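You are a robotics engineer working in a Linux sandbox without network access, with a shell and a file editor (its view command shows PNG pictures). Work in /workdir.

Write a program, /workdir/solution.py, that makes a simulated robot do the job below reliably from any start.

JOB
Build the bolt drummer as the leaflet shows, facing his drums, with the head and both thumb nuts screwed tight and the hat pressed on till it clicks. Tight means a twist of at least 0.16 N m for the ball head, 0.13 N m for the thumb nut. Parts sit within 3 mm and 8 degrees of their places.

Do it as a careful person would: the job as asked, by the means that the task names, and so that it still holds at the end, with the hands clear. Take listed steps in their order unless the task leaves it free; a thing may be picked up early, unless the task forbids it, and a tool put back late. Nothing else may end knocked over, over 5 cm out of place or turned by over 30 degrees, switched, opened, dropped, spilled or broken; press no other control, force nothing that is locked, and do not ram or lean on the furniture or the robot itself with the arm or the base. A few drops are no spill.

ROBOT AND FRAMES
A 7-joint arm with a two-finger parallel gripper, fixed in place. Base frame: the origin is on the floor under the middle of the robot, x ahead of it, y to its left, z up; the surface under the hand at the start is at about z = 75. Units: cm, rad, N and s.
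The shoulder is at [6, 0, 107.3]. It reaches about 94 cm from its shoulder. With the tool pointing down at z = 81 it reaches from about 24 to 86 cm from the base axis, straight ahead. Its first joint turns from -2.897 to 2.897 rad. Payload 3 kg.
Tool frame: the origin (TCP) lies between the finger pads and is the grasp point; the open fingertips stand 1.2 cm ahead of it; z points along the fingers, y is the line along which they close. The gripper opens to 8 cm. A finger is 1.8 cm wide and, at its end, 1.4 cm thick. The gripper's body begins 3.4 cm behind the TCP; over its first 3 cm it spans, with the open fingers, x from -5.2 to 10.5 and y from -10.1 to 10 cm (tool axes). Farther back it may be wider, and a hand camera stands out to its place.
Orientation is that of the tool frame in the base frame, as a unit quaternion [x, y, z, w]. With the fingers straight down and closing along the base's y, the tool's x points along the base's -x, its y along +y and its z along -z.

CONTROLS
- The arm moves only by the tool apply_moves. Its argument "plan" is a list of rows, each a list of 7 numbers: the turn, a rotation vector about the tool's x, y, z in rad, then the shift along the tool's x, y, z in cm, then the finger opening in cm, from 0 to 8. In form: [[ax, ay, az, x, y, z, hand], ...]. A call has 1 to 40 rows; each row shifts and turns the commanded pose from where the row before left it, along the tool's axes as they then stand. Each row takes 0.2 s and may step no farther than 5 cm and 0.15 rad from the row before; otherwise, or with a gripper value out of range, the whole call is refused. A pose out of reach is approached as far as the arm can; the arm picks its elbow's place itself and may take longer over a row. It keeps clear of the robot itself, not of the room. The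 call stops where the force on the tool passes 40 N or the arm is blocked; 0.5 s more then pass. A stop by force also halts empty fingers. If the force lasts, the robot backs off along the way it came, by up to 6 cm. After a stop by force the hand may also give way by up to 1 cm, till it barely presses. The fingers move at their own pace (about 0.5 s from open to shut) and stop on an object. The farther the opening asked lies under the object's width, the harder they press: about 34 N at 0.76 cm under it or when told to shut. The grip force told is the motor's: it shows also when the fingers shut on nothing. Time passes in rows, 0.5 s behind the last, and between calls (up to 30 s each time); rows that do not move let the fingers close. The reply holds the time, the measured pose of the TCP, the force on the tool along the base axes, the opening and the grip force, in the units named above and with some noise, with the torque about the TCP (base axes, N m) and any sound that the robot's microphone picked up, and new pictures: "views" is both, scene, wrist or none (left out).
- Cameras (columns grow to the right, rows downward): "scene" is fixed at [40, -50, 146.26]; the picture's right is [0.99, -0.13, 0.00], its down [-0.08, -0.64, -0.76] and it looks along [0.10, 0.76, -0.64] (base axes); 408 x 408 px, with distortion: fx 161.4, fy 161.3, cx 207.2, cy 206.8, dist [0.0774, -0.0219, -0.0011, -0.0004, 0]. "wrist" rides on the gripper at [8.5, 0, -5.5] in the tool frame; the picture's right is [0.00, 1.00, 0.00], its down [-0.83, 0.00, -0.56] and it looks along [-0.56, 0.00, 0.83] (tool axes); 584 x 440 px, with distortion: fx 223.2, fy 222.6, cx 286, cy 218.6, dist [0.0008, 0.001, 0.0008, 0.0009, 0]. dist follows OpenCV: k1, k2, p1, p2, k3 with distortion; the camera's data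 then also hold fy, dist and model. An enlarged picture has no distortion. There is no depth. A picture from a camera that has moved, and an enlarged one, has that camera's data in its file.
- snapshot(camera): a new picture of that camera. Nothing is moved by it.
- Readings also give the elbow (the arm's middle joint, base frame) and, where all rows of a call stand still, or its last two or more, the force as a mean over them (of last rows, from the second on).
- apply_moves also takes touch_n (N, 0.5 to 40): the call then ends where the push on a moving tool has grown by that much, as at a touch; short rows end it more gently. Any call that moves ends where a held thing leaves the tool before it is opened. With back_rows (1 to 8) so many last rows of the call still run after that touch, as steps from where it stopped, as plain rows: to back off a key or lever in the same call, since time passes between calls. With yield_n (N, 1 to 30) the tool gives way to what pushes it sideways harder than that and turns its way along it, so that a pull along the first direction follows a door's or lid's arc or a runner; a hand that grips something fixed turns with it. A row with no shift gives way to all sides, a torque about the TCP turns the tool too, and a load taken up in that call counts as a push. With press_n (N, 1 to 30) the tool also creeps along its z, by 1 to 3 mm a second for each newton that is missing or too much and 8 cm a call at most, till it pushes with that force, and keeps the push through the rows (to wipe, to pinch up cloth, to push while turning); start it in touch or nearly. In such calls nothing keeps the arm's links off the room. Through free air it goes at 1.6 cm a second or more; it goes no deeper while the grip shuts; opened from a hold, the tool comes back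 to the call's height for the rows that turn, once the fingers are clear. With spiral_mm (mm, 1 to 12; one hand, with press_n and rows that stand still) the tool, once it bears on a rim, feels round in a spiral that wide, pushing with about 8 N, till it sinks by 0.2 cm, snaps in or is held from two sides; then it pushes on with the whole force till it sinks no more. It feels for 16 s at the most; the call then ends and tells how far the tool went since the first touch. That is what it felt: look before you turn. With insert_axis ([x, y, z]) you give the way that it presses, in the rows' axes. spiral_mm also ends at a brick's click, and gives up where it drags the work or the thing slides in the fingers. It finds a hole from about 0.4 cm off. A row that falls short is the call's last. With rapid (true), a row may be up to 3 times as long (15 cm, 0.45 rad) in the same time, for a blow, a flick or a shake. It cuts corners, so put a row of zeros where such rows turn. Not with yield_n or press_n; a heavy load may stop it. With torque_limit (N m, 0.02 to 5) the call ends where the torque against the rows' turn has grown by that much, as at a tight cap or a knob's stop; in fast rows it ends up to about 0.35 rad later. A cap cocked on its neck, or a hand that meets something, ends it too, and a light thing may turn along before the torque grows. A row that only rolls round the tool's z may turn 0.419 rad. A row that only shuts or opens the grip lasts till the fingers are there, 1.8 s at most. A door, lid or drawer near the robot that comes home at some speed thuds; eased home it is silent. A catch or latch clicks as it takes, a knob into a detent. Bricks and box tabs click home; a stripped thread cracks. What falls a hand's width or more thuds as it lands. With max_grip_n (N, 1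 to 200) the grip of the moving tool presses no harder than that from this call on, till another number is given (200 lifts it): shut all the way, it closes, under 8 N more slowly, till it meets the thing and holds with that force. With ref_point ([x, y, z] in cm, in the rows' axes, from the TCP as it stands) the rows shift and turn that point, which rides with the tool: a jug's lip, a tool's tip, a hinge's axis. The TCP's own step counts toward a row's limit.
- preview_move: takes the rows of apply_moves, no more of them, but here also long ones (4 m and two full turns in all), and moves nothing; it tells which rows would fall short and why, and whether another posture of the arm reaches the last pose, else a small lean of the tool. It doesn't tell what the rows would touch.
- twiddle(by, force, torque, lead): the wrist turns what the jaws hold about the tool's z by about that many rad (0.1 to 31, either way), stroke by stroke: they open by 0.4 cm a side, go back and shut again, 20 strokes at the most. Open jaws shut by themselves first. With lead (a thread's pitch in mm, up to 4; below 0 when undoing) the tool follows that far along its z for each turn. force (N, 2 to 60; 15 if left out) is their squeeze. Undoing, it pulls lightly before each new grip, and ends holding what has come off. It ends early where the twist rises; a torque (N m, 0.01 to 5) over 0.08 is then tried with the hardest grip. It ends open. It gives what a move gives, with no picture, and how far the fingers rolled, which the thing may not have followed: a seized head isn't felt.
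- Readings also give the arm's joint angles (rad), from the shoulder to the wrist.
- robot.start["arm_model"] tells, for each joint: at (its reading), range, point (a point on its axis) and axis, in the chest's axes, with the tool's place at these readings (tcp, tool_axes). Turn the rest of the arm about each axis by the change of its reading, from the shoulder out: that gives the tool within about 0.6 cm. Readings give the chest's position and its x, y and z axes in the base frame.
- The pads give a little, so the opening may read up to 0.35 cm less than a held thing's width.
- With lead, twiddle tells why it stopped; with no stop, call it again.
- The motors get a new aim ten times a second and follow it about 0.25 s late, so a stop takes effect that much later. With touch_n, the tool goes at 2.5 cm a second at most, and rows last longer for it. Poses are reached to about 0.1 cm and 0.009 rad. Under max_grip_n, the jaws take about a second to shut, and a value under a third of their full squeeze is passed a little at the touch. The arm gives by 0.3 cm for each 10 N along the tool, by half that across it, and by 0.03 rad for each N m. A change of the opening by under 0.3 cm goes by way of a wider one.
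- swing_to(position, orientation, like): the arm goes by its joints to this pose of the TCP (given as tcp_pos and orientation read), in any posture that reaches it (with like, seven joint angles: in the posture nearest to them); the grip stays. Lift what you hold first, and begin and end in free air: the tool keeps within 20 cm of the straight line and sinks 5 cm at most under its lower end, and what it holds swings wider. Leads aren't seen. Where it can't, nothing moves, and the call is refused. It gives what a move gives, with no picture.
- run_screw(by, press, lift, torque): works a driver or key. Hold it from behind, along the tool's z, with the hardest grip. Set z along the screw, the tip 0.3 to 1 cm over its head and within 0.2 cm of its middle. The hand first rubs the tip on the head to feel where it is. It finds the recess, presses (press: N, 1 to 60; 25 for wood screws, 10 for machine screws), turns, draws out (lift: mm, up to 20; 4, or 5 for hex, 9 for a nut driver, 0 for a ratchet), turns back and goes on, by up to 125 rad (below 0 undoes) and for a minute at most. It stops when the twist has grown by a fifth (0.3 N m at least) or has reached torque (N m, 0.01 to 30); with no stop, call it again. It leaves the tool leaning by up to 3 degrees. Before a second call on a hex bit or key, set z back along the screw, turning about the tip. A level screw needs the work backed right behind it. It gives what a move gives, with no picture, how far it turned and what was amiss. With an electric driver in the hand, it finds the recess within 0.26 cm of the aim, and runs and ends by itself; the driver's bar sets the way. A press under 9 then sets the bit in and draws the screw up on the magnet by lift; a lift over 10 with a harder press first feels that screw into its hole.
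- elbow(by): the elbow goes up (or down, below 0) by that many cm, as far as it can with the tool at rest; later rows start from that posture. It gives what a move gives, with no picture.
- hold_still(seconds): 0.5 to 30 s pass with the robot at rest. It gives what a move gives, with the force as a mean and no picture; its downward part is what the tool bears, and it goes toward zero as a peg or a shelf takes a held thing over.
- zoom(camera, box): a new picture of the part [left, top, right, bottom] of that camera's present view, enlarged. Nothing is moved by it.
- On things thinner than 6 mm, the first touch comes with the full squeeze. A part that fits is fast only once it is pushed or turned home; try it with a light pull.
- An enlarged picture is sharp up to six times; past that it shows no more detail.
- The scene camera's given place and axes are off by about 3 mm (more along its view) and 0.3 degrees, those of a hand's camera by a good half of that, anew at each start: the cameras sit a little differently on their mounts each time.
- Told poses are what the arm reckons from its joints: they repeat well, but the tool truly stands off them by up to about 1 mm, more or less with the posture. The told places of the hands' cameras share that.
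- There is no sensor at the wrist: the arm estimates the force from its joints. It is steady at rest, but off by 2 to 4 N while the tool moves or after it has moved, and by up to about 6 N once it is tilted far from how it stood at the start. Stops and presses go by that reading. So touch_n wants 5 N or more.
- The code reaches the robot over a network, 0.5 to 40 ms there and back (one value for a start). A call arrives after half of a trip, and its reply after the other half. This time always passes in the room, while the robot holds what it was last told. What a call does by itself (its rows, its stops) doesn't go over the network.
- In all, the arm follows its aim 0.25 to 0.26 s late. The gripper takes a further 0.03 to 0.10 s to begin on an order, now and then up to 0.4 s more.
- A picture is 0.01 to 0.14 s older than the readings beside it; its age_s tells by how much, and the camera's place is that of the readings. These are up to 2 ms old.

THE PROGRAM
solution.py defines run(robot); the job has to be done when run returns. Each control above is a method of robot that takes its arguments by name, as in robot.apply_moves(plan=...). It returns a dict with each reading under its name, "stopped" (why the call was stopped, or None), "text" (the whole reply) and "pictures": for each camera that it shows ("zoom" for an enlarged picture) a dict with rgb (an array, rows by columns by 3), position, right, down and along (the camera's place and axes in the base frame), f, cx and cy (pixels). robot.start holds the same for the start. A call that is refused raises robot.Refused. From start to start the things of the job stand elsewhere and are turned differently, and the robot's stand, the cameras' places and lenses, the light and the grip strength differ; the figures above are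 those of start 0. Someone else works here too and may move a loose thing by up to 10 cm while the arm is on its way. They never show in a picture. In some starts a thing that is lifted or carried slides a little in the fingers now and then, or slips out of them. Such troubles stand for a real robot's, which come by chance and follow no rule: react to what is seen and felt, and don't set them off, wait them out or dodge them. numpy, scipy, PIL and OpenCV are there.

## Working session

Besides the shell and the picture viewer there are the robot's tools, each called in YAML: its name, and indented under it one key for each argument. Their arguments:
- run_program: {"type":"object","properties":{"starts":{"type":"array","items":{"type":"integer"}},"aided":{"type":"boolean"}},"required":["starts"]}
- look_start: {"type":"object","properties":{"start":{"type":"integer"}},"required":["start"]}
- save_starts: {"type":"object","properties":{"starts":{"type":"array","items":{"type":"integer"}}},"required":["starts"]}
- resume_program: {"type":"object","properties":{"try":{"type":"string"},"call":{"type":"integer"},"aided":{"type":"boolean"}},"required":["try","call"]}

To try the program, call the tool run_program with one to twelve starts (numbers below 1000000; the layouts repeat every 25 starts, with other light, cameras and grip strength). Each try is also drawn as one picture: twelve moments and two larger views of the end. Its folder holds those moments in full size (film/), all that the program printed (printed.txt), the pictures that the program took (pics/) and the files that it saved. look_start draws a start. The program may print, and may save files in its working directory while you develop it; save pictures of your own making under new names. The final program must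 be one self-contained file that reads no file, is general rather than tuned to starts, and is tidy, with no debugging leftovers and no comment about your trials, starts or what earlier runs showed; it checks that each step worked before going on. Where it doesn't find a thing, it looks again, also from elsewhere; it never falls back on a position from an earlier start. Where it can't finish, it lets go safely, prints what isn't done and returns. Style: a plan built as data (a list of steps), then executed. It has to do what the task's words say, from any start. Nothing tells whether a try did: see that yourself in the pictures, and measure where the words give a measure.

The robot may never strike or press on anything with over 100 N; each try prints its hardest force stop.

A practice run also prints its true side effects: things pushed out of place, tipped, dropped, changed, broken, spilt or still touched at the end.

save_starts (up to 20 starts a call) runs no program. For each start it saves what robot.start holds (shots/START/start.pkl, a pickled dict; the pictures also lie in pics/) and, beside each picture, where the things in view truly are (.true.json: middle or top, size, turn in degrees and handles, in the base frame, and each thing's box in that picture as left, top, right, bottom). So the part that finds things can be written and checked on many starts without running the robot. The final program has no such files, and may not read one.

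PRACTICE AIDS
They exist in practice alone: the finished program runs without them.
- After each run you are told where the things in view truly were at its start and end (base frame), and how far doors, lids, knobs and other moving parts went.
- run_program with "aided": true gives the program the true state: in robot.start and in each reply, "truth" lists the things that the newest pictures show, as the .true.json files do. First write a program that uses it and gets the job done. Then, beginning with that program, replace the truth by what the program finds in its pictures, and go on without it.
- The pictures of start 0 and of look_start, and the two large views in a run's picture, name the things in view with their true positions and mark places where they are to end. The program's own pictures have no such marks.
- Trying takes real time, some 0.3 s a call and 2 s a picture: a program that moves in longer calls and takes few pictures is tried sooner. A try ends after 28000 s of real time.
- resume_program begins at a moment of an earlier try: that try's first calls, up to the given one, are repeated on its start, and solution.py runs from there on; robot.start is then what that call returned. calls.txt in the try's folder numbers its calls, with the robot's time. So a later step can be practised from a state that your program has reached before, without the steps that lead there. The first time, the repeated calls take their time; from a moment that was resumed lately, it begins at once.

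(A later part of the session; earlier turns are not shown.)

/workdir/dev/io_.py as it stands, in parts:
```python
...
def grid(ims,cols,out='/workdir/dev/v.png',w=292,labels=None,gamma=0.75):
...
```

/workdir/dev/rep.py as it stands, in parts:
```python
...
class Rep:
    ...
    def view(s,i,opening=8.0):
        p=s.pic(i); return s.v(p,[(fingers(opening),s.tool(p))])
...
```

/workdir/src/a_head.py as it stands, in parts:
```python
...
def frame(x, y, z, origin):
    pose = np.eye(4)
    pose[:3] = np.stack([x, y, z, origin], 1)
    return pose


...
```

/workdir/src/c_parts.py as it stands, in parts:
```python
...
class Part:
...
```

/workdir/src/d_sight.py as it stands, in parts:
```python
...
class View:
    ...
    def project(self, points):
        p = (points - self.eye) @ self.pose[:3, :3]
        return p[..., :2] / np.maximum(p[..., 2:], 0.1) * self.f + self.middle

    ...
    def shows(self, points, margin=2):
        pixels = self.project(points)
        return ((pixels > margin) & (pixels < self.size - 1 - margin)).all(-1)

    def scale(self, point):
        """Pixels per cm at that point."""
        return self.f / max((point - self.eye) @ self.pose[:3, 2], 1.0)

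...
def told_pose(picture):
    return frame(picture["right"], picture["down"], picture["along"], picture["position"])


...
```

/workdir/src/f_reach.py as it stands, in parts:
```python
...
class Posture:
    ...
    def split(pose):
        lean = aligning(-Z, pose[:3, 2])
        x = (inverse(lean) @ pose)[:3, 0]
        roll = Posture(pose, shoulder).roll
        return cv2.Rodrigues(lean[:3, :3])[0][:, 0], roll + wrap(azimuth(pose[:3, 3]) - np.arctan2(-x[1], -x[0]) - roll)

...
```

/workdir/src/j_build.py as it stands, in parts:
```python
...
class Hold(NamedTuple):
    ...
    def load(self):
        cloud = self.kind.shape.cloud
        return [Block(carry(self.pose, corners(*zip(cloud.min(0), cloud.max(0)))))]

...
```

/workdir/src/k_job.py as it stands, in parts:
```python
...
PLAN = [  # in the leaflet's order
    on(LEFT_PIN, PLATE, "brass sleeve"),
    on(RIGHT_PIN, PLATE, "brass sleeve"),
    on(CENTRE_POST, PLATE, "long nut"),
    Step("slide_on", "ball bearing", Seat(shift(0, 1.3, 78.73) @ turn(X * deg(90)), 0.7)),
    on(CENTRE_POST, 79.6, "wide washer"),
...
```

```bash
cd /workdir && f(){ awk -v a="$2" '$0 ~ a && !s {s=1} s{print; n++} n>'$3'{exit}' runs/036_start$1/log.txt | grep -E "$4" | sed 's/  */ /g' | cut -c1-$5; }; echo == 4; f 4 "DROP near six" 60 . 190 | tail -42; echo == 1 thumb;  f 1 "DROP over thumb" 300 "#" 150 | grep -vE "# (inspect|measure_hold) sup" | head -50; echo == 8 thumb;  f 8 "DROP near thumb" 400 "#" 150 | grep -E "survey|thumb|plan|missing|seen" | head -30
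```

```text
== 4
 # steel sleeve [20.51 -3.51 75.7 ] z[-0. 0. 1.] yaw -0.0 0.71 20.5
 # leg nut [-11.65 17.36 75.71] z[0.58 0.09 0.81] yaw -81.1 0.47 30.8
 # small cymbal [27.46 10.01 76.79] z[-0. 0. 1.] yaw 0.0 0.63 21.6
 # felt washer [-7.47 -7.05 76.41] z[0. 0. 1.] yaw -0.0 0.82 13.5
 # coil spring [29.09 5.99 75.64] z[-0. -0. 1.] yaw -0.0 0.70 15.7
 # thumb nut [-5.11 -3.65 75.63] z[0. 0. 1.] yaw -0.0 0.58 14.8
 # ball head [-20.54 19. 75.02] z[-0. 0. 1.] yaw -0.0 0.57 14.3
 # thumb nut [ -2.99 -12.61 75.61] z[-0. 0. 1.] yaw -0.0 0.56 13.9
 # six-sided drum [ 4.3 6.15 76.63] z[-0. -0. 1.] yaw -0.3 0.76 27.7
 # missing [] 12
 # plan six-sided drum cost 5.4 w 2.7 lean 23 DETOUR [19.5 5.5 75.6] z[0. 0. 1.] yaw 0.0 t 8.8
 # inspect six-sided drum [ 4.3 6.15 76.63] z[-0. -0. 1.] yaw -0.3
248 apply 9 t 422.9 [ 4.37 10.91 90.61] w 5.2 q [ 0.6 0.4 0.1 2.2 -0.1 0.2 0. ] f [-0. -2. 1.] tz 0.16 
249 apply 2 t 423.8 [ 4.24 10.87 89.51] w 5.2 q [ 0.7 0.4 0.1 2.1 -0.1 0.2 0.1] f [ 0. -1. -0.] tz 0.1 
250 zoom [six-sided drum [ 4.25 6.29 77.31] tilt 0 turn -180]
251 apply 12 t 426.8 [-1.67 4.93 87.03] w 5.2 q [ 0.8 0.4 -0. 2.3 -0.2 0.1 0.3] f [ 1. -1. 1.] tz 0.17 
252 zoom [six-sided drum [ 4.25 6.29 77.31] tilt 0 turn -180]
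253 apply 40 t 435.4 [ 1.13 5.12 87.09] w 5.2 q [ 0.1 0.5 0.7 2.1 -0.5 0.7 -2.6] f [-0. -1. 0.] tz -0.04 
254 apply 40 t 443.9 [ 2.49 5.25 86.67] w 5.2 q [-0.4 1.1 1.3 2. -1.3 1.1 -3.6] f [ 0. -2. 1.] tz 0.07 
255 apply 29 t 445.1 [ 2.56 5.16 86.84] w 5.2 q [-0.5 1.4 1.5 2. -1.5 1.4 -3.6] f [ 1. -2. 1.] tz 0.01 
 # RECOVER Setback('the arm falls short of its aim')
256 apply 3 t 446.3 [ 2.52 5.22 89.82] w 5.2 q [-0.5 1.5 1.6 2. -1.5 1.5 -3.6] f [ 0. -1. 1.] tz -0.01 
257 apply 5 t 447.0 [ 2.74 5.18 91.97] w 5.2 q [-0.5 1.5 1.6 2. -1.5 1.5 -3.6] f [ 0. -2. 1.] tz 0.08 
258 apply 19 t 447.9 [ 2.72 5.2 91.96] w 5.2 q [-0.5 1.5 1.6 2. -1.5 1.5 -3.6] f [-0. -2. 1.] tz 0.07 
259 swing 0 t 453.5 [ 0.26 -5.4 104. ] w 5.2 q [ 0.8 -0.2 0.1 2.3 0. 1. -0. ] f [ 0. -1. 2.] tz -0.09 
 # plan six-sided drum cost 5.4 w 2.7 lean 23 DETOUR [19.5 5.5 75.6] z[0. 0. 1.] yaw 0.0 t 3.5
 # inspect six-sided drum [ 4.3 6.15 76.63] z[-0. -0. 1.] yaw -0.3
260 apply 9 t 458.9 [ 4.33 10.95 96.3 ] w 5.2 q [ 0.7 0.3 0. 2.1 -0. 0.3 -0. ] f [-0. -1. 1.] tz 0.05 
261 apply 4 t 460.3 [ 4.27 10.88 89.52] w 5.2 q [ 0.7 0.4 0. 2.2 0. 0.2 -0.1] f [-1. -2. -0.] tz 0.13 
262 zoom [six-sided drum [ 4.25 6.29 77.31] tilt 0 turn -180]
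263 apply 12 t 463.2 [-1.71 4.93 87.09] w 5.2 q [ 0.9 0.3 -0.1 2.4 -0.1 0.1 0.2] f [ 0. -2. 0.] tz 0.11 
264 zoom [six-sided drum [ 4.25 6.29 77.31] tilt 0 turn -180]
265 apply 40 t 471.8 [ 1.06 5.05 87. ] w 5.2 q [ 0.2 0.5 0.6 2.1 -0.4 0.7 -2.6] f [ 0. -2. 2.] tz 0.12 
266 apply 40 t 481.1 [ 2.35 5.09 86.57] w 5.2 q [-0.4 1.1 1.3 2.1 -1.3 1.1 -3.6] f [ 0. -1. 1.] tz 0.06 
267 apply 29 t 483.1 [ 2.57 5.19 86.78] w 5.2 q [-0.5 1.4 1.5 2. -1.5 1.4 -3.6] f [-1. -1. 1.] tz 0.1 
 # RECOVER Setback('the arm falls short of its aim')
268 apply 3 t 485.0 [ 2.35 5.15 89.83] w 5.2 q [-0.5 1.5 1.6 2. -1.6 1.5 -3.6] f [ 1. -2. 1.] tz 0.11 
269 apply 5 t 486.0 [ 2.56 5.1 95.17] w 5.2 q [-0.5 1.5 1.7 2. -1.5 1.6 -3.6] f [ 0. -2. 2.] tz -0.05 
270 apply 19 t 487.1 [ 2.56 5.1 95.16] w 5.2 q [-0.5 1.5 1.7 2. -1.5 1.6 -3.6] f [ 0. -1. 2.] tz -0.04 
271 swing 0 t 493.5 [ 0.19 -5.39 104.01] w 5.2 q [ 0.8 -0.2 0. 2.3 0. 1. -0. ] f [ 1. -2. 1.] tz 0.03 
 # plan six-sided drum cost 5.4 w 2.7 lean 23 DETOUR [19.5 5.5 75.6] z[0. 0. 1.] yaw 0.0 t 5.3
 # inspect six-sided drum [ 4.3 6.15 76.63] z[-0. -0. 1.] yaw -0.3
== 1 thumb
 # DROP over thumb nut [-8.4 6.7 85.1]
 # FELL thumb nut [-8.5 6.9 83.4] t40 y-163
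 # others long nut [-0. 8.9 78. ] t0 y-120|wide washer [-0.1 8.9 79.6] t180 y-143|steel sleeve [-8.3 6.7 78.8] t0 y0|small cymbal [-8.2 6.6 81. ] t0 y
 # RECOVER Setback('dropped')
 # gauge sup 0.05 proof -2.3 d [ 0. -0. -0.01] rot [ 0.2 0.1 -0. ] at [-8.21 6.6 82.26] z[ 0. -0. 1.] yaw -0.0
 # gauge sup 0.08 proof -1.9 d [ 0.04 0. -0.01] rot [-0.1 0.5 -0. ] at [-8.18 6.6 83.04] z[0.01 0. 1. ] yaw -0.0
 # gauge sup 0.05 proof -2.4 d [-0. 0. 0.02] rot [-0. -0. -0.] at [-8.21 6.6 82.29] z[-0. 0. 1.] yaw -0.0
 # gauge sup 0.06 proof -2.2 d [ 0.01 -0. 0.01] rot [ 0.2 0.1 -0. ] at [-8.2 6.6 82.88] z[ 0. -0. 1.] yaw -0.0
 # gauge sup 0.03 proof -2.6 d [ 0.01 0. -0.04] rot [-0.1 0.1 0. ] at [-8.2 6.6 82.23] z[0. 0. 1.] yaw 0.0
 # gauge sup 0.07 proof -1.9 d [-0.02 -0.01 -0.03] rot [ 0.1 -0.5 0. ] at [-8.22 6.6 82.96] z[-0.01 -0. 1. ] yaw 0.0
 # RECOVER Setback('it is not on its post')
 # survey [-21.21 4.79] [-6.4 19.6] ['thumb nut']
 # arm nut [26.7 -5.33 76.21] z[-0.17 -0.69 0.7 ] yaw 167.6 0.53 32.1
 # hat [ 6.41 -14.32 75.59] z[ 0. -0. 1.] yaw 0.0 0.57 22.1
 # coil spring [21.28 5.83 75.57] z[-0. -0. 1.] yaw -0.0 0.67 15.9
 # thumb nut [ 23.52 -13.5 75.65] z[-0. -0. 1.] yaw 0.0 0.50 12.1
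 # leg nut [14.4 1.07 76.97] z[-0.06 0.05 -1. ] yaw -136.4 0.47 30.6
 # ball head [-8.89 18.17 74.99] z[0. 0. 1.] yaw -0.0 0.42 8.1
 # missing ['thumb nut'] 33
 # plan thumb nut cost 0.6 w 1.78 lean 7 direct t 0.6
 # inspect thumb nut [ 23.52 -13.5 75.65] z[-0. -0. 1.] yaw 0.0
 # seen [ 23.43 -13.43 75.64] z[-0. 0. 1.] yaw 0.0 sup 0.56 proof 13.2
 # picked w 1.73 force 17.9
 # seating lean 7 h 0.0 [-8.16 6.65 84.42]
 # measure_post sup 0.39 proof 8.0 d [ 0.03 0.03 -0.03] rot [-0. -0. -0.] at [ 0.04 0.02 -0.02] z[-0. 0. 1.] yaw -0.0
 # measure_post sup 0.45 proof 8.1 d [ 0.01 0.01 -0.01] rot [-0. 0. -0.] at [-0.05 0.01 -0.01] z[0. 0. 1.] yaw -0.0
 # seating lean 8 h 0.0 [-8.15 6.63 84.43]
 # seating lean 8 h 0.0 [-8.15 6.63 84.43]
 # measure_post sup 0.41 proof 10.5 d [-0.04 -0.05 -0.01] rot [-0. 0. -0.] at [-0.04 -0.06 -0.01] z[0. 0. 1.] yaw -0.0
 # measure_post sup 0.46 proof 11.7 d [-0. 0.01 0. ] rot [-0. 0. -0.] at [-0.14 -0.06 0. ] z[0. 0. 1.] yaw -0.0
 # seating lean 8 h 0.0 [-8.54 6.24 84.44]
 # seating lean 8 h 0.0 [-8.54 6.24 84.44]
 # measure_post sup 0.49 proof 11.6 d [ 0.02 0.03 -0.05] rot [ 0. -0. -0.] at [ 0.02 0.04 -0.05] z[-0. -0. 1.] yaw -0.0
 # measure_post sup 0.49 proof 11.6 d [ 0.02 0.03 -0.05] rot [ 0. -0. -0.] at [ 0.02 0.04 -0.05] z[-0. -0. 1.] yaw -0.0
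 # seating lean 8 h 0.0 [-8.52 6.28 84.39]
 # seating lean 8 h 0.0 [-8.52 6.28 84.39]
 # measure_post sup 0.41 proof 9.8 d [ 0. -0.02 -0.02] rot [-0. 0. 0.] at [-0. -0.02 -0.02] z[0. 0. 1.] yaw 0.0
 # measure_post sup 0.49 proof 10.8 d [-0.02 0. -0.04] rot [-0. 0. -0.] at [-0.09 -0.04 -0.03] z[0. 0. 1.] yaw -0.0
 # seating lean 7 h 0.0 [-8.48 6.31 84.34]
 # seating lean 7 h 0.0 [-8.48 6.31 84.34]
 # measure_post sup 0.40 proof 9.6 d [-0.03 -0.01 -0. ] rot [-0. -0. -0.] at [-0.03 -0.01 -0. ] z[-0. 0. 1.] yaw -0.0
 # measure_post sup 0.49 proof 11.0 d [-0. -0.01 0.04] rot [-0. 0. -0.] at [-0.13 -0.06 0.04] z[0. 0. 1.] yaw -0.0
 # seating lean 7 h 0.0 [-8.43 6.37 84.28]
 # RECOVER Setback('it does not go onto its post')
 # survey [-37.22 -11.22] [-1.78 23. ] ['thumb nut', 'thumb nut']
 # arm nut [26.7 -5.33 76.21] z[-0.17 -0.69 0.7 ] yaw 167.6 0.53 32.1
 # hat [ 6.41 -14.32 75.59] z[ 0. -0. 1.] yaw 0.0 0.57 22.1
 # coil spring [21.28 5.83 75.57] z[-0. -0. 1.] yaw -0.0 0.67 15.9
 # leg nut [14.4 1.07 76.97] z[-0.06 0.05 -1. ] yaw -136.4 0.47 30.6
 # ball head [-8.89 18.17 74.99] z[0. 0. 1.] yaw -0.0 0.42 8.1
== 8 thumb
 # DROP near thumb nut [ 7.1 8.6 89.4]
 # FELL thumb nut [ 3.6 15.2 76.3] t125 y-71
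 # survey [-5.85 20.15] [-4.31 21.69] ['thumb nut']
 # missing ['thumb nut'] 28
 # survey (-47, 35) (-21.7, 21.5) ['thumb nut']
 # thumb nut [27.49 1.55 77.7 ] z[ 0. -0. 1.] yaw 0.0 0.45 6.5
 # missing [] 82
 # plan thumb nut None t 57.7
 # inspect thumb nut [27.49 1.55 77.7 ] z[ 0. -0. 1.] yaw 0.0
 # seen [27.49 1.61 77.68] z[ 0. -0. 1.] yaw -0.1 sup 0.35 proof 3.8
 # plan thumb nut None t 58.0
 # survey [14.49 40.49] [-11.45 14.55] ['thumb nut']
 # missing ['thumb nut'] 26
 # survey (-47, 35) (-21.7, 21.5) ['thumb nut']
 # missing ['thumb nut'] 72
 # survey (-47, 35) (-21.7, 21.5) ['thumb nut']
 # thumb nut [ 3.84 15.54 74.93] z[0. 0. 1.] yaw -0.0 0.23 1.8
 # missing [] 80
 # plan thumb nut None t 18.6
 # inspect thumb nut [ 3.84 15.54 74.93] z[0. 0. 1.] yaw -0.0
 # seen [ 3.63 15.39 74.91] z[-0. -0. 1.] yaw -0.2 sup 0.25 proof 1.3
 # plan thumb nut None t 15.1
 # survey [-9.16 16.84] [ 2.54 23. ] ['thumb nut']
 # missing ['thumb nut'] 25
 # AFTER thumb nut [ 3.6 15.2 76.3] t125 y-71|thumb nut [-8.4 6.7 83.3] t0 y147
```

```bash
cd /workdir && python3 - <<'E'
import sys,glob,re,pickle; sys.path.insert(0,'dev')
from PIL import Image
ims=[]
for s,pat,k in ((2,'DROP near leg',0),(7,'DROP near arm',0),(12,'DROP any arm',0),(1,'DROP over thumb',0),(10,'DROP near small',0),(7,'DROP any thumb',0)):
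    L=open(f'runs/036_start{s}/log.txt').read().split('\n'); i=next(i for i,l in enumerate(L) if pat in l)
    n=int(L[i+1].split()[0]) if L[i+1][0].isdigit() else None
    fs=sorted(glob.glob(f'runs/036_start{s}/pics/*_wrist.png'),key=lambda f:int(f.split('/')[-1].split('_')[0]))
    print(s,n,[f.split('/')[-1] for f in fs])
E
ls runs/036_start2/pics | head -20; sed -n 1,5p runs/036_start2/calls.txt
```

```text
2 303 ['000_wrist.png', '001_wrist.png', '346_wrist.png', '536_wrist.png', '761_wrist.png']
7 400 ['000_wrist.png', '001_wrist.png', '189_wrist.png', '195_wrist.png', '211_wrist.png', '217_wrist.png', '368_wrist.png', '404_wrist.png', '447_wrist.png', '633_wrist.png', '705_wrist.png', '711_wrist.png', '752_wrist.png', '841_wrist.png']
12 441 ['000_wrist.png', '001_wrist.png', '260_wrist.png', '295_wrist.png', '489_wrist.png', '677_wrist.png']
1 571 ['000_wrist.png', '001_wrist.png', '215_wrist.png', '249_wrist.png', '268_wrist.png', '274_wrist.png', '320_wrist.png', '400_wrist.png', '496_wrist.png', '552_wrist.png', '622_wrist.png', '879_wrist.png']
10 375 ['000_wrist.png', '001_wrist.png', '184_wrist.png', '220_wrist.png', '421_wrist.png', '522_wrist.png', '574_wrist.png', '647_wrist.png']
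7 696 ['000_wrist.png', '001_wrist.png', '189_wrist.png', '195_wrist.png', '211_wrist.png', '217_wrist.png', '368_wrist.png', '404_wrist.png', '447_wrist.png', '633_wrist.png', '705_wrist.png', '711_wrist.png', '752_wrist.png', '841_wrist.png']
000_scene.json
000_scene.png
000_wrist.json
000_wrist.png
001_wrist.json
001_wrist.png
007_zoom.json
007_zoom.png
008_zoom.json
008_zoom.png
010_zoom.json
010_zoom.png
011_zoom.json
011_zoom.png
014_zoom.json
014_zoom.png
016_zoom.json
016_zoom.png
017_zoom.json
017_zoom.png
1 0.0 s snapshot
2 2.0 s apply_moves
3 4.9 s apply_moves
4 5.9 s swing_to
5 7.8 s apply_moves
```

```bash
cd /workdir && python3 - <<'E'
import glob
from PIL import Image
items=[(2,346),(7,447),(12,489),(10,421),(7,752),(1,320)]
W=Image.new('RGB',(1680,900))
for k,(s,n) in enumerate(items):
    fs=sorted([f for f in glob.glob(f'runs/036_start{s}/pics/*_zoom.png') if int(f.split('/')[-1].split('_')[0])>n],key=lambda f:int(f.split('/')[-1].split('_')[0]))
    print(s,[f.split('/')[-1][:3] for f in fs[:14]])
    im=Image.open(f'runs/036_start{s}/pics/{n}_wrist.png').crop((110,70,480,370)).resize((560,450),Image.LANCZOS)
    W.paste(im,(k%3*560,k//3*450))
W.save('dev/v.png')
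E
f(){ awk -v a="$2" '$0 ~ a && !s {s=1} s{print; n++} n>'$3'{exit}' runs/036_start$1/log.txt | grep -E "$4" | sed 's/  */ /g' | cut -c1-$5; }; for x in "1:DROP over leg:leg nut" "2:DROP near leg:leg nut" "7:DROP near arm:arm nut" "12:DROP any arm:arm nut" "8:DROP near ball:bearing" "3:DROP any tall:tall" "4:DROP near arm:arm nut"; do IFS=: read s p n <<< "$x"; echo "== $s"; f $s "$p" 400 "#" 140 | awk '/=====/{exit}{print}' | grep -E "survey|# $n|plan|missing|seen|SNATCH|RESC" | cut -c1-110; done
```

```text
2 ['350', '352', '354', '356', '358', '360', '363', '365', '367', '369', '371', '373', '375', '377']
7 ['451', '453', '455', '457', '459', '461', '463', '465', '467', '469', '471', '473', '476', '478']
12 ['493', '495', '497', '499', '501', '503', '505', '507', '509', '512', '514', '516', '518', '520']
10 ['425', '427', '429', '431', '433', '435', '437', '440', '444', '447', '452', '455', '458', '461']
7 ['756', '758', '760', '762', '764', '766', '768', '770', '772', '775', '778', '781', '785', '788']
1 ['324', '326', '328', '331', '333', '335', '337', '339', '342', '344', '346', '348', '350', '352']
== 1
 # survey [-13. 13.] [-4.2 21.8] ['leg nut']
 # missing ['leg nut'] 57
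 # survey (-47, 35) (-21.7, 21.5) ['leg nut']
 # leg nut [ 0.13 3.5 77.87] z[-0. -0.11 -0.99] yaw -2.1 0.49 28.8
 # missing [] 92
 # plan leg nut None t 165.0
 # seen [ 0.13 3.54 77.92] z[-0. -0.08 -1. ] yaw -2.2 sup 0.47 proof 30.7
 # plan leg nut None t 145.1
 # SNATCH [ 0.13 3.54 77.92] z[-0. -0.08 -1. ] yaw -2.2 w 1.23 open 2.8 back 0 lean 14 path [0. 0. 0.] t 5
 # RESCUED
== 2
 # survey [-18.35 7.65] [-5.23 20.77] ['leg nut']
 # missing ['leg nut'] 93
 # survey (-47, 35) (-21.7, 21.5) ['leg nut']
 # missing ['leg nut'] 211
 # survey (-47, 35) (-21.7, 21.5) ['leg nut']
 # missing ['leg nut'] 205
 # survey (-60, 45) (-21.7, 23) ['leg nut']
 # missing ['leg nut'] 222
 # FAILED the leg nut is nowhere to be seen
 # RECOVER Failure('the leg nut is nowhere to be seen')
== 7
 # survey [-13.07 12.93] [-2.54 23. ] ['arm nut']
 # missing ['arm nut'] 32
 # survey (-47, 35) (-21.7, 21.5) ['arm nut']
 # missing ['arm nut'] 120
 # survey (-47, 35) (-21.7, 21.5) ['arm nut']
 # missing ['arm nut'] 111
 # survey (-60, 45) (-21.7, 23) ['arm nut']
 # missing ['arm nut'] 161
 # FAILED the arm nut is nowhere to be seen
 # RECOVER Failure('the arm nut is nowhere to be seen')
== 12
 # survey [-14.59 11.41] [-3.16 22.84] ['arm nut']
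 # missing ['arm nut'] 54
 # survey (-47, 35) (-21.7, 21.5) ['arm nut']
 # missing ['arm nut'] 136
 # survey (-47, 35) (-21.7, 21.5) ['arm nut']
 # missing ['arm nut'] 112
 # survey (-60, 45) (-21.7, 23) ['arm nut']
 # missing ['arm nut'] 206
 # FAILED the arm nut is nowhere to be seen
 # RECOVER Failure('the arm nut is nowhere to be seen')
== 8
 # survey [-15.85 10.15] [-12.1 13.9] ['ball bearing']
 # missing ['ball bearing'] 51
 # survey (-47, 35) (-21.7, 21.5) ['ball bearing']
 # missing ['ball bearing'] 175
 # survey (-47, 35) (-21.7, 21.5) ['ball bearing']
 # missing ['ball bearing'] 164
 # survey (-60, 45) (-21.7, 23) ['ball bearing']
 # missing ['ball bearing'] 205
 # FAILED the ball bearing is nowhere to be seen
 # RECOVER Failure('the ball bearing is nowhere to be seen')
== 3
 # survey [-13.16 12.84] [-6.52 19.48] ['tall sleeve']
 # tall sleeve [ 1.52 3.1 77.12] z[0.73 0.69 0. ] yaw 38.1 0.51 12.5
 # missing [] 17
 # plan tall sleeve None t 135.0
 # seen [ 1.52 3.06 77.26] z[ 0.73 0.69 -0.02] yaw -135.7 sup 0.63 proof 15.1
 # plan tall sleeve None t 116.4
 # SNATCH [ 1.52 3.06 77.26] z[ 0.73 0.69 -0.02] yaw -135.7 w 1.48 open 4.1 back 0 lean 14 path [-0.2 0.2 0.4]
 # RESCUED
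 # survey [-31.67 -5.67] [-21.7 2.65] ['tall sleeve']
 # tall sleeve [-18.21 -10.4 76.15] z[ 0.85 0.53 -0. ] yaw -141.0 0.80 20.2
 # missing [] 16
 # plan tall sleeve cost 4.7 w 1.2 lean 30 direct t 0.1
 # seen [-18.28 -10.43 76.12] z[0.85 0.53 0.02] yaw 31.4 sup 0.83 proof 21.6
== 4
 # survey [-14.97 11.03] [-5.83 20.17] ['arm nut']
 # arm nut [-6.85 8.47 78.08] z[ 0.51 0.15 -0.84] yaw 107.9 0.57 27.0
 # missing [] 52
 # plan arm nut None t 59.2
 # seen [-6.91 8.64 78.06] z[ 0.5 0.16 -0.85] yaw 107.8 sup 0.61 proof 33.1
 # plan arm nut cost 9.7 w 0.39 lean 27 DETOUR [16.91 -9.74 80.95] z[-0.75 0.43 0.5 ] yaw -120.0 t 21.4
 # seen [-6.93 8.51 78.08] z[ 0.52 0.16 -0.84] yaw 108.2 sup 0.59 proof 32.0
 # plan arm nut None t 40.7
 # SNATCH [-6.93 8.51 78.08] z[ 0.52 0.16 -0.84] yaw 108.2 w 0.24 open 1.6 back 0 lean 0 path [ 1. -0.8 3. ] t
 # RESCUED
 # survey [-34.13 -8.13] [-13.59 12.41] ['arm nut']
 # arm nut [-16.97 -5.52 76.97] z[ 0.48 -0.14 -0.87] yaw 74.2 0.68 48.8
 # missing [] 25
 # plan arm nut cost 4.7 w 5.55 lean 45 DETOUR [16.98 -9.5 80.95] z[-0.87 0. 0.5 ] yaw -90.0 t 0.8
 # seen [-17.09 -5.53 77.04] z[ 0.47 -0.14 -0.87] yaw 74.2 sup 0.54 proof 37.5
 # survey [ 3.46 29.46] [-21.7 3.51] ['arm nut']
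 # arm nut [21.57 -9.64 76.28] z[0.71 0.03 0.7 ] yaw -87.7 0.65 44.7
 # missing [] 17
 # plan arm nut cost 2.4 w 5.55 lean 38 direct t 0.1
 # seen [21.49 -9.61 76.22] z[0.7 0.04 0.71] yaw -87.5 sup 0.62 proof 43.6
```

View /workdir/dev/v.png

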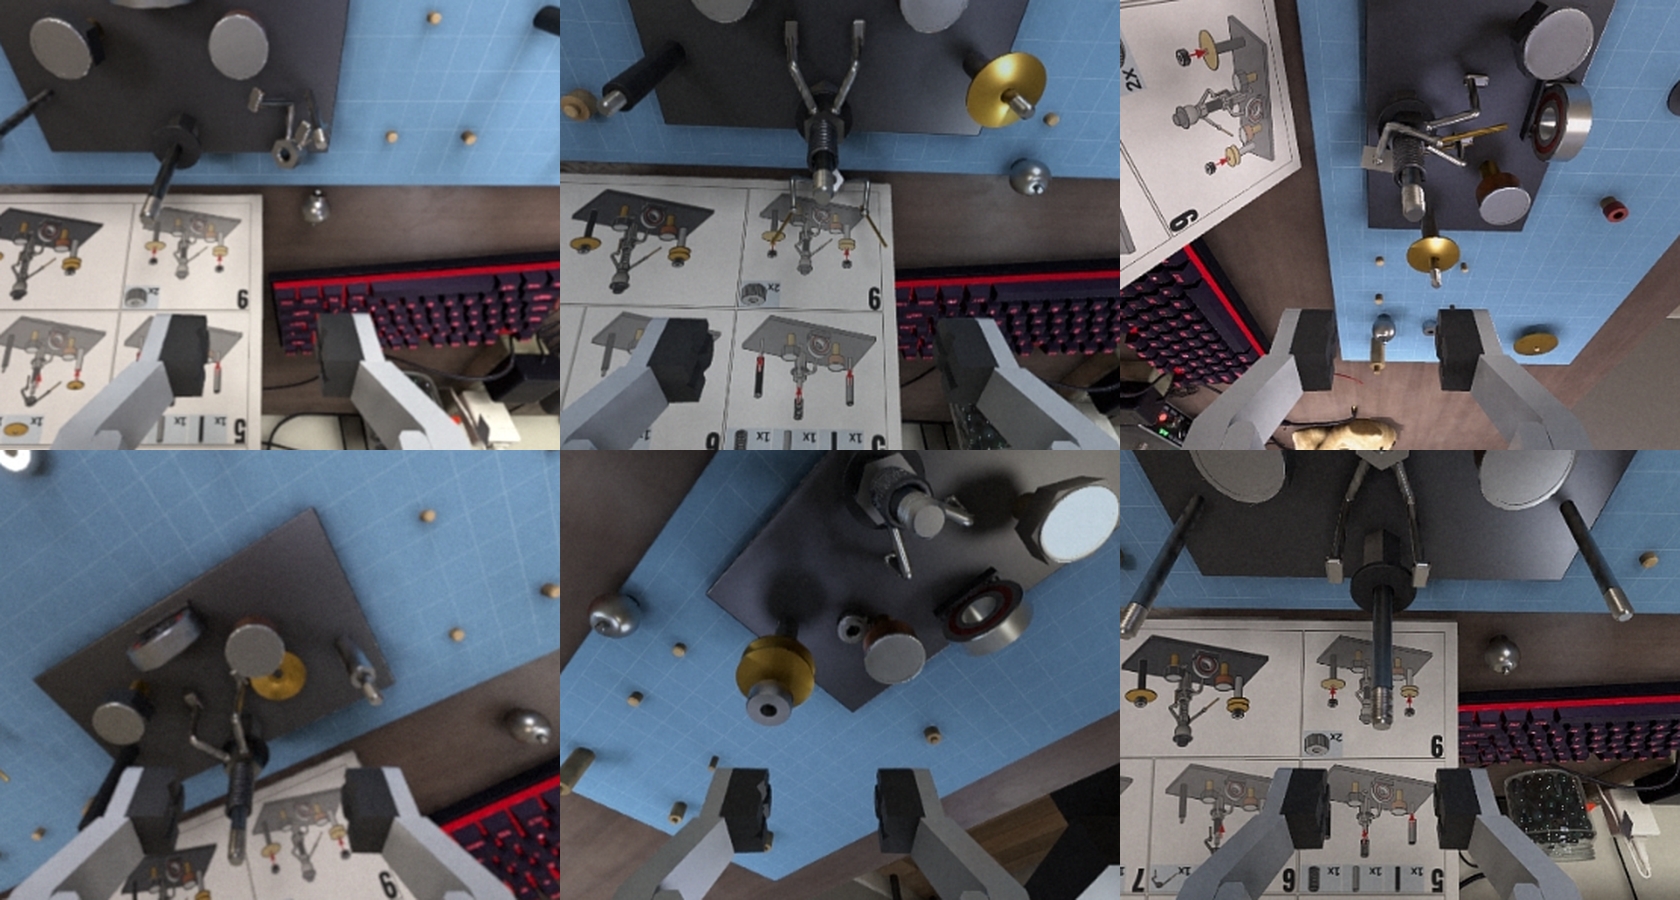

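```bash
cd /workdir && sed -n '/^class Shape/,/^def box/p' src/b_shapes.py; grep -n "def ring" -A8 src/*.py; grep -n "def aligning" -A8 src/a_head.py; cat dev/lib.py dev/seg.sh
```

```text
class Shape:
    """A union of solids, less a bore."""
    SIGHT_STEPS = np.concatenate([np.arange(0.04, 0.3, 0.05), np.arange(0.3, 2, 0.13), np.arange(2, 8, 0.22)])

    def __init__(self, *solids, bore=None):
        self.solids, self.bore = solids, bore

    def distance(self, points):
        d = np.min([s.distance(points) for s in self.solids], 0)
        return np.maximum(d, -self.bore.distance(points)) if self.bore else d

    @cached_property
    def skin(self):
        return np.concatenate([s.skin(0.25) for s in self.solids])

    @cached_property
    def cloud(self):
        """A sparser skin."""
        return self.skin[np.unique(np.rint(self.skin / 0.22), axis=0, return_index=True)[1]]

    @cached_property
    def core(self):
        """Points just under its skin."""
        slopes = np.stack([self.distance(self.cloud + 0.05 * way) - self.distance(self.cloud - 0.05 * way) for way in (X, Y, Z)])
        return self.cloud - 0.08 * unit(slopes.T)

    @cached_property
    def centre(self):
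        return (self.skin.min(0) + self.skin.max(0)) / 2

    @cached_property
    def radius(self):
        return float(length(self.skin - self.centre).max())

    def hides(self, points, eye, steps):
        """Which of the points lie behind this shape for that eye."""
        rays = points[:, None] + steps[:, None] * unit(eye - points)[:, None]
        return (self.distance(rays) < -0.006).any(1)

    def covers(self, points, eye):
        """Which of some points off this shape it hides from that eye."""
        sights, hidden = unit(eye - points), np.zeros(len(points), bool)
        middle = ((self.centre - points) * sights).sum(1)
        near = length(points + middle[:, None] * sights - self.centre) < self.radius
        points, sights, way = points[near], sights[near], np.maximum(middle[near] - self.radius, 0.05)
        gap = np.zeros(len(points))
        for _ in range(14):
            gap = self.distance(points + way[:, None] * sights)
            way += np.maximum(gap, 0)
        hidden[near] = gap < 0.02
        return hidden

    def outline(self, eye, step, wanted=None):
        points, tangents = joined([s.outline(eye, step) for s in self.solids + ((self.bore,) if self.bore else ())])
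        keep = length(np.cross(tangents, unit(eye - points))) > 0.2
        if wanted:
            keep &= wanted(points)
        keep[keep] = np.abs(self.distance(points[keep])) < 0.004
        keep[keep] = ~self.hides(points[keep], eye, self.SIGHT_STEPS[self.SIGHT_STEPS < 2 * self.radius])
        return points[keep], tangents[keep]


def box(x, y, z):
src/b_shapes.py:13:def ring(centre, axis, radius, step):
src/b_shapes.py-14-    count = max(8, round(2 * np.pi * radius / step))
src/b_shapes.py-15-    u, v = (X, Y) if axis is Z else aligning(Z, axis)[:3, :2].T
src/b_shapes.py-16-    a = np.arange(count)[:, None] * 2 * np.pi / count
src/b_shapes.py-17-    return centre + radius * (np.cos(a) * u + np.sin(a) * v), np.cos(a) * v - np.sin(a) * u
src/b_shapes.py-18-
src/b_shapes.py-19-
src/b_shapes.py-20-def joined(curves):
src/b_shapes.py-21-    return tuple(np.concatenate(c) for c in zip(*curves))
76:def aligning(a, b):
77-    """The shortest turn that takes direction a to direction b."""
78-    axis = np.cross(a, b)
79-    if length(axis) < 1e-6:
80-        axis = np.cross(a, X if abs(a[0]) < 0.9 else Y)
81-    return turn(unit(axis) * angle(a, b))
82-
83-
84-def downward(heading, origin, lean=0.0):
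import glob,sys
sys.path.insert(0,'/workdir/dev')
for _f in sorted(glob.glob('/workdir/src/*.py')): exec(compile(open(_f).read(),_f,'exec'))
from io_ import *
np.set_printoptions(precision=3,suppress=True,linewidth=150)
def overlay(view,items,crop=None,covers=(),up=2,spacing=4):
    im=view.rgb.copy(); im=cv2.resize(im,None,fx=up,fy=up,interpolation=cv2.INTER_CUBIC); allp=[]
    for k,(sh,po) in enumerate(items):
        p,t=seen_outline(sh,po,view,covers,spacing); uv=(view.project(p)+0.5)*up-0.5; allp.append(uv)
        for u in uv: cv2.circle(im,(int(u[0]*16),int(u[1]*16)),14,[(0,255,0),(255,0,255),(255,255,0)][k%3],-1,cv2.LINE_AA,4)
    if crop:
        uv=np.vstack(allp)
        if len(uv):
            c=(uv.min(0)+uv.max(0))/2; h=max(((uv.max(0)-uv.min(0))/2*crop).max(),40*up)
            im=cv2.getRectSubPix(im,(int(2*h),int(2*h)),(float(c[0]),float(c[1])))
        else: im=im[:400,:400]
    return im
def support(shape,pose,views,sigma=1.0,covers=()):
    w=[]
    for v in views:
        p,t=seen_outline(shape,pose,v,covers)
        if len(p): w.append(Trace(v,p,t,3*sigma).match(np.zeros(len(p)),sigma)[1])
    return np.concatenate(w).mean()
def model():
    return pickle.load(open('/workdir/runs/013_start1/model.pkl','rb'))
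def raw_outline(shape,eye,step):
    return joined([s.outline(eye,step) for s in shape.solids+((shape.bore,) if shape.bore else ())])
def pose6(x): return shift(*x[3:6])@turn(x[:3])
def dimfit(make,p0,sd,pics,sig=(8,5,3,2,1.4,1,1,1),quiet=False):
    """make(p)->(items[(shape,pose,[pic idx])], corr or list of corr); p0, sd dicts"""
    names=[k for k in p0 if sd.get(k,0)>0]; p=dict(p0); base=[V(q) for q in pics]; told=[v.pose.copy() for v in base]
    S=np.array([sd[k] for k in names])
    def cams(c): return [t@(c[i] if isinstance(c,list) else c) for i,t in enumerate(told)]
    for s in sig:
        items,c=make(p); C=cams(c); rec=[]
        for k,(sh,po,idx) in enumerate(items):
            for i in idx:
                v=base[i]; v.pose=C[i]; eye=carry(inverse(po),v.eye); step=4.0/v.scale(carry(po,sh.centre))*1.00137
                P,T=raw_outline(sh,eye,step)
                keep=(np.abs(sh.distance(P))<0.004)&(length(np.cross(T,unit(eye-P)))>0.2)&v.shows(carry(po,P))
                keep[keep]=~sh.hides(P[keep],eye,sh.SIGHT_STEPS)
                if keep.any(): rec.append((k,i,step,keep,Trace(v,carry(po,P[keep]),T[keep]@po[:3,:3].T,3*s)))
        J=[np.zeros((r[3].sum(),len(names))) for r in rec]
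        for j,n in enumerate(names):
            q=dict(p); q[n]+=1e-5; it,c=make(q); C=cams(c)
            for r,(k,i,step,keep,tr) in enumerate(rec):
                sh,po,_=it[k]; v=base[i]; v.pose=C[i]; P,_=raw_outline(sh,carry(inverse(po),v.eye),step)
                if len(P)==len(keep):
                    d=((v.project(carry(po,P[keep]))-tr.pixels)*tr.normals).sum(1)/1e-5; d[np.abs(d)>5000]=0; J[r][:,j]=d
        x=np.zeros(len(names)); off=np.array([p[k]-p0[k] for k in names])
        for _ in range(8):
            N=np.diag(1/S**2); g=-(off+x)/S**2; W=[]
            for (k,i,step,keep,tr),j in zip(rec,J):
                gap,w=tr.match(j@x,s); A=j.T*w/(2*s)**2; N=N+A@j; g=g+A@gap; W.append(w)
            x+=np.linalg.solve(N,g)
        for n,d in zip(names,x): p[n]+=d
    if not quiet:
        e=np.sqrt(np.diag(np.linalg.inv(N)))
        print('support',round(np.concatenate(W).mean(),3),' '.join(f'{n}={p[n]:.3f}' + (f'(±{ee:.2f})' if ee>0.02 else '') for n,ee in zip(names,e)))
    items,c=make(p)
    for v,C in zip(base,cams(c)): v.pose=C
    return p,base
def six(p,n): return pose6(np.array([p.get(n+k,0) for k in ('a','b','c','x','y','z')]))
def sixp(n,r,t): return {n+k:0.0 for k in 'abcxyz'},{n+k:v for k,v in zip('abcxyz',[*np.broadcast_to(r,3),*np.broadcast_to(t,3)])}
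def V(p,corr=np.eye(4),B=np.eye(4)): return View(p,inverse(B)@told_pose(p)@corr)
def level(B): 
    L=turn(Z*np.arctan2(B[1,0],B[0,0])); L[:3,3]=carry(B,[0,5,77])-carry(L,[0,5,77]); return L
def data(s):
    d=survey(s); d['corr'],B=pickle.load(open('/workdir/dev/prep.pkl','rb'))[s]; d['B']=level(B)
    d['views']=[V(p,d['corr'],d['B']) for j,vc,p in d['survey']]; d['tiles']={}
    for (j,vc,p),v in zip(d['survey'],d['views']): d['tiles'].setdefault((j,vc),[]).append(v)
    return d
NAMES=list(KIT)+['brass sleeve','small cymbal','thumb nut']
def data2(s):
    f=sorted(glob.glob(f'/workdir/runs/*_start{s}/survey.pkl'))[-1]; d=pickle.load(open(f,'rb'))
    if 'tiles' in d: d['tiles']=[(a,b,[View(p,pose,[(fingers(8.0),t)]) for p,pose,t in vs]) for a,b,vs in d['tiles']]
    else:
        d=data(s); d['origin']=d['B']; d['shoulder']=carry(inverse(d['B']),[6,0,107.3])
        d['tiles']=[((-45.5+20.2*j,-25.3+20.2*j),(-21.7,0) if vc<-10 else (0,21.5),vs) for (j,vc),vs in d['tiles'].items()]
    T=[]
    for t in d['things']+survey(s%25)['things']:
        n={'steel hat':'hat'}.get(t['name'],t['name']); c=carry(inverse(d['origin']),t['centre'])
        if n in KIT and not any(o[0]==n and length(o[1]-c)<1.5 for o in T): T.append((n,c,t['tilt']))
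    d['truth']=T; return d
#!/bin/bash
# seg.sh RUN START name [occurrence] : that step's log
awk -v n="===== $3 call" -v k="${4:-1}" 'index($0,"=====")>0{on=0} index($0,n)>0{c++; if(c==k)on=1} on' /workdir/runs/$1_start$2/log.txt | sed -E 's/ q \[[^]]*\]//; s/ tz \S+//; s/  +/ /g; s/stopped in row/ROW/; s/: the force on the tool changed by as much as was asked.*/ TOUCH/' | cut -c1-${W:-190}
```

```bash
cd /workdir/dev && export OMP_NUM_THREADS=1 OPENBLAS_NUM_THREADS=1 && cat > rep2.py <<'E'
from rep import *
import time,re
class Rep2(Rep):
    def __init__(s,start,step,run='036'):
        s.dir=f'/workdir/runs/{run}_start{start}'; s.d=s.dir+'/pics'; s.st=pickle.load(open(f'{s.dir}/state{step:02d}.pkl','rb'))
        s.ids=sorted(int(os.path.basename(f).split('_')[0]) for f in glob.glob(s.d+'/*_zoom.png'))
        s.origin,s.corr=s.st['origin'],s.st['corr']; lens=load(s.d+'/000_wrist.png'); t=told_pose(lens)
        s.mount=frame(*(np.diag([-1.,1,-1]).T@t[:3,:3]).T,np.array([8.5,0,-5.5])); s.name=PLAN[step].name
        s.built=[Part(n,p,1,20) for n,p in s.st['built']]; s.loose=[Part(*x) for x in s.st['loose']]
        s.known=[p.body for p in s.built+[p for p in s.loose if p.name!=s.name]]
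    def pairs(s,after,n,spot):
        ids=[i for i in s.ids if i>after][:n]; out=[]
        for a,b in zip(ids[::2],ids[1::2]):
            vs=[s.view(a),s.view(b)]
            if all(v.shows(np.array(spot),25) for v in vs): out.append(((a,b),vs))
        return out
CASES=[(2,7,346,[-6.6,8.6,78.8]),(7,12,447,[-.6,15.8,78.4]),(12,12,489,[-1.2,7.9,80]),(1,7,320,[.1,5.3,78.5])]
E
cat > t11.py <<'E'
from rep2 import *
ims=[]
for s,k,n,spot in CASES:
    R=Rep2(s,k); P=R.pairs(n,80,spot); print(s,[p[0] for p in P])
    for ids,vs in P[:3]:
        for v in vs:
            c=v.project(np.array(spot)); h=int(5.5*v.scale(np.array(spot))); ims.append(cv2.resize(cv2.getRectSubPix(v.rgb,(2*h,2*h),(float(c[0]),float(c[1]))),(300,300)))
    ims+=[np.zeros((300,300,3),np.uint8)]*(-len(ims)%6); print(v.scale(np.array(spot)))
grid(ims,6,w=300)
E
time python3 t11.py
```

```text
2 [(358, 360), (363, 365), (388, 390), (392, 394), (405, 407), (409, 411), (438, 440), (442, 445), (455, 457), (459, 461), (500, 502)]
17.01564626610769
7 [(459, 461), (463, 465), (512, 514), (562, 564)]
19.03541773751343
12 [(493, 495), (497, 499), (501, 503), (505, 507), (533, 535), (554, 556), (583, 585), (605, 607), (643, 645)]
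31.730172360374297
1 [(324, 326), (328, 331), (333, 335), (371, 374), (500, 502), (637, 639), (641, 643)]
26.859508358449297
real	0m4.232s
user	0m3.613s
sys	0m0.204s
```

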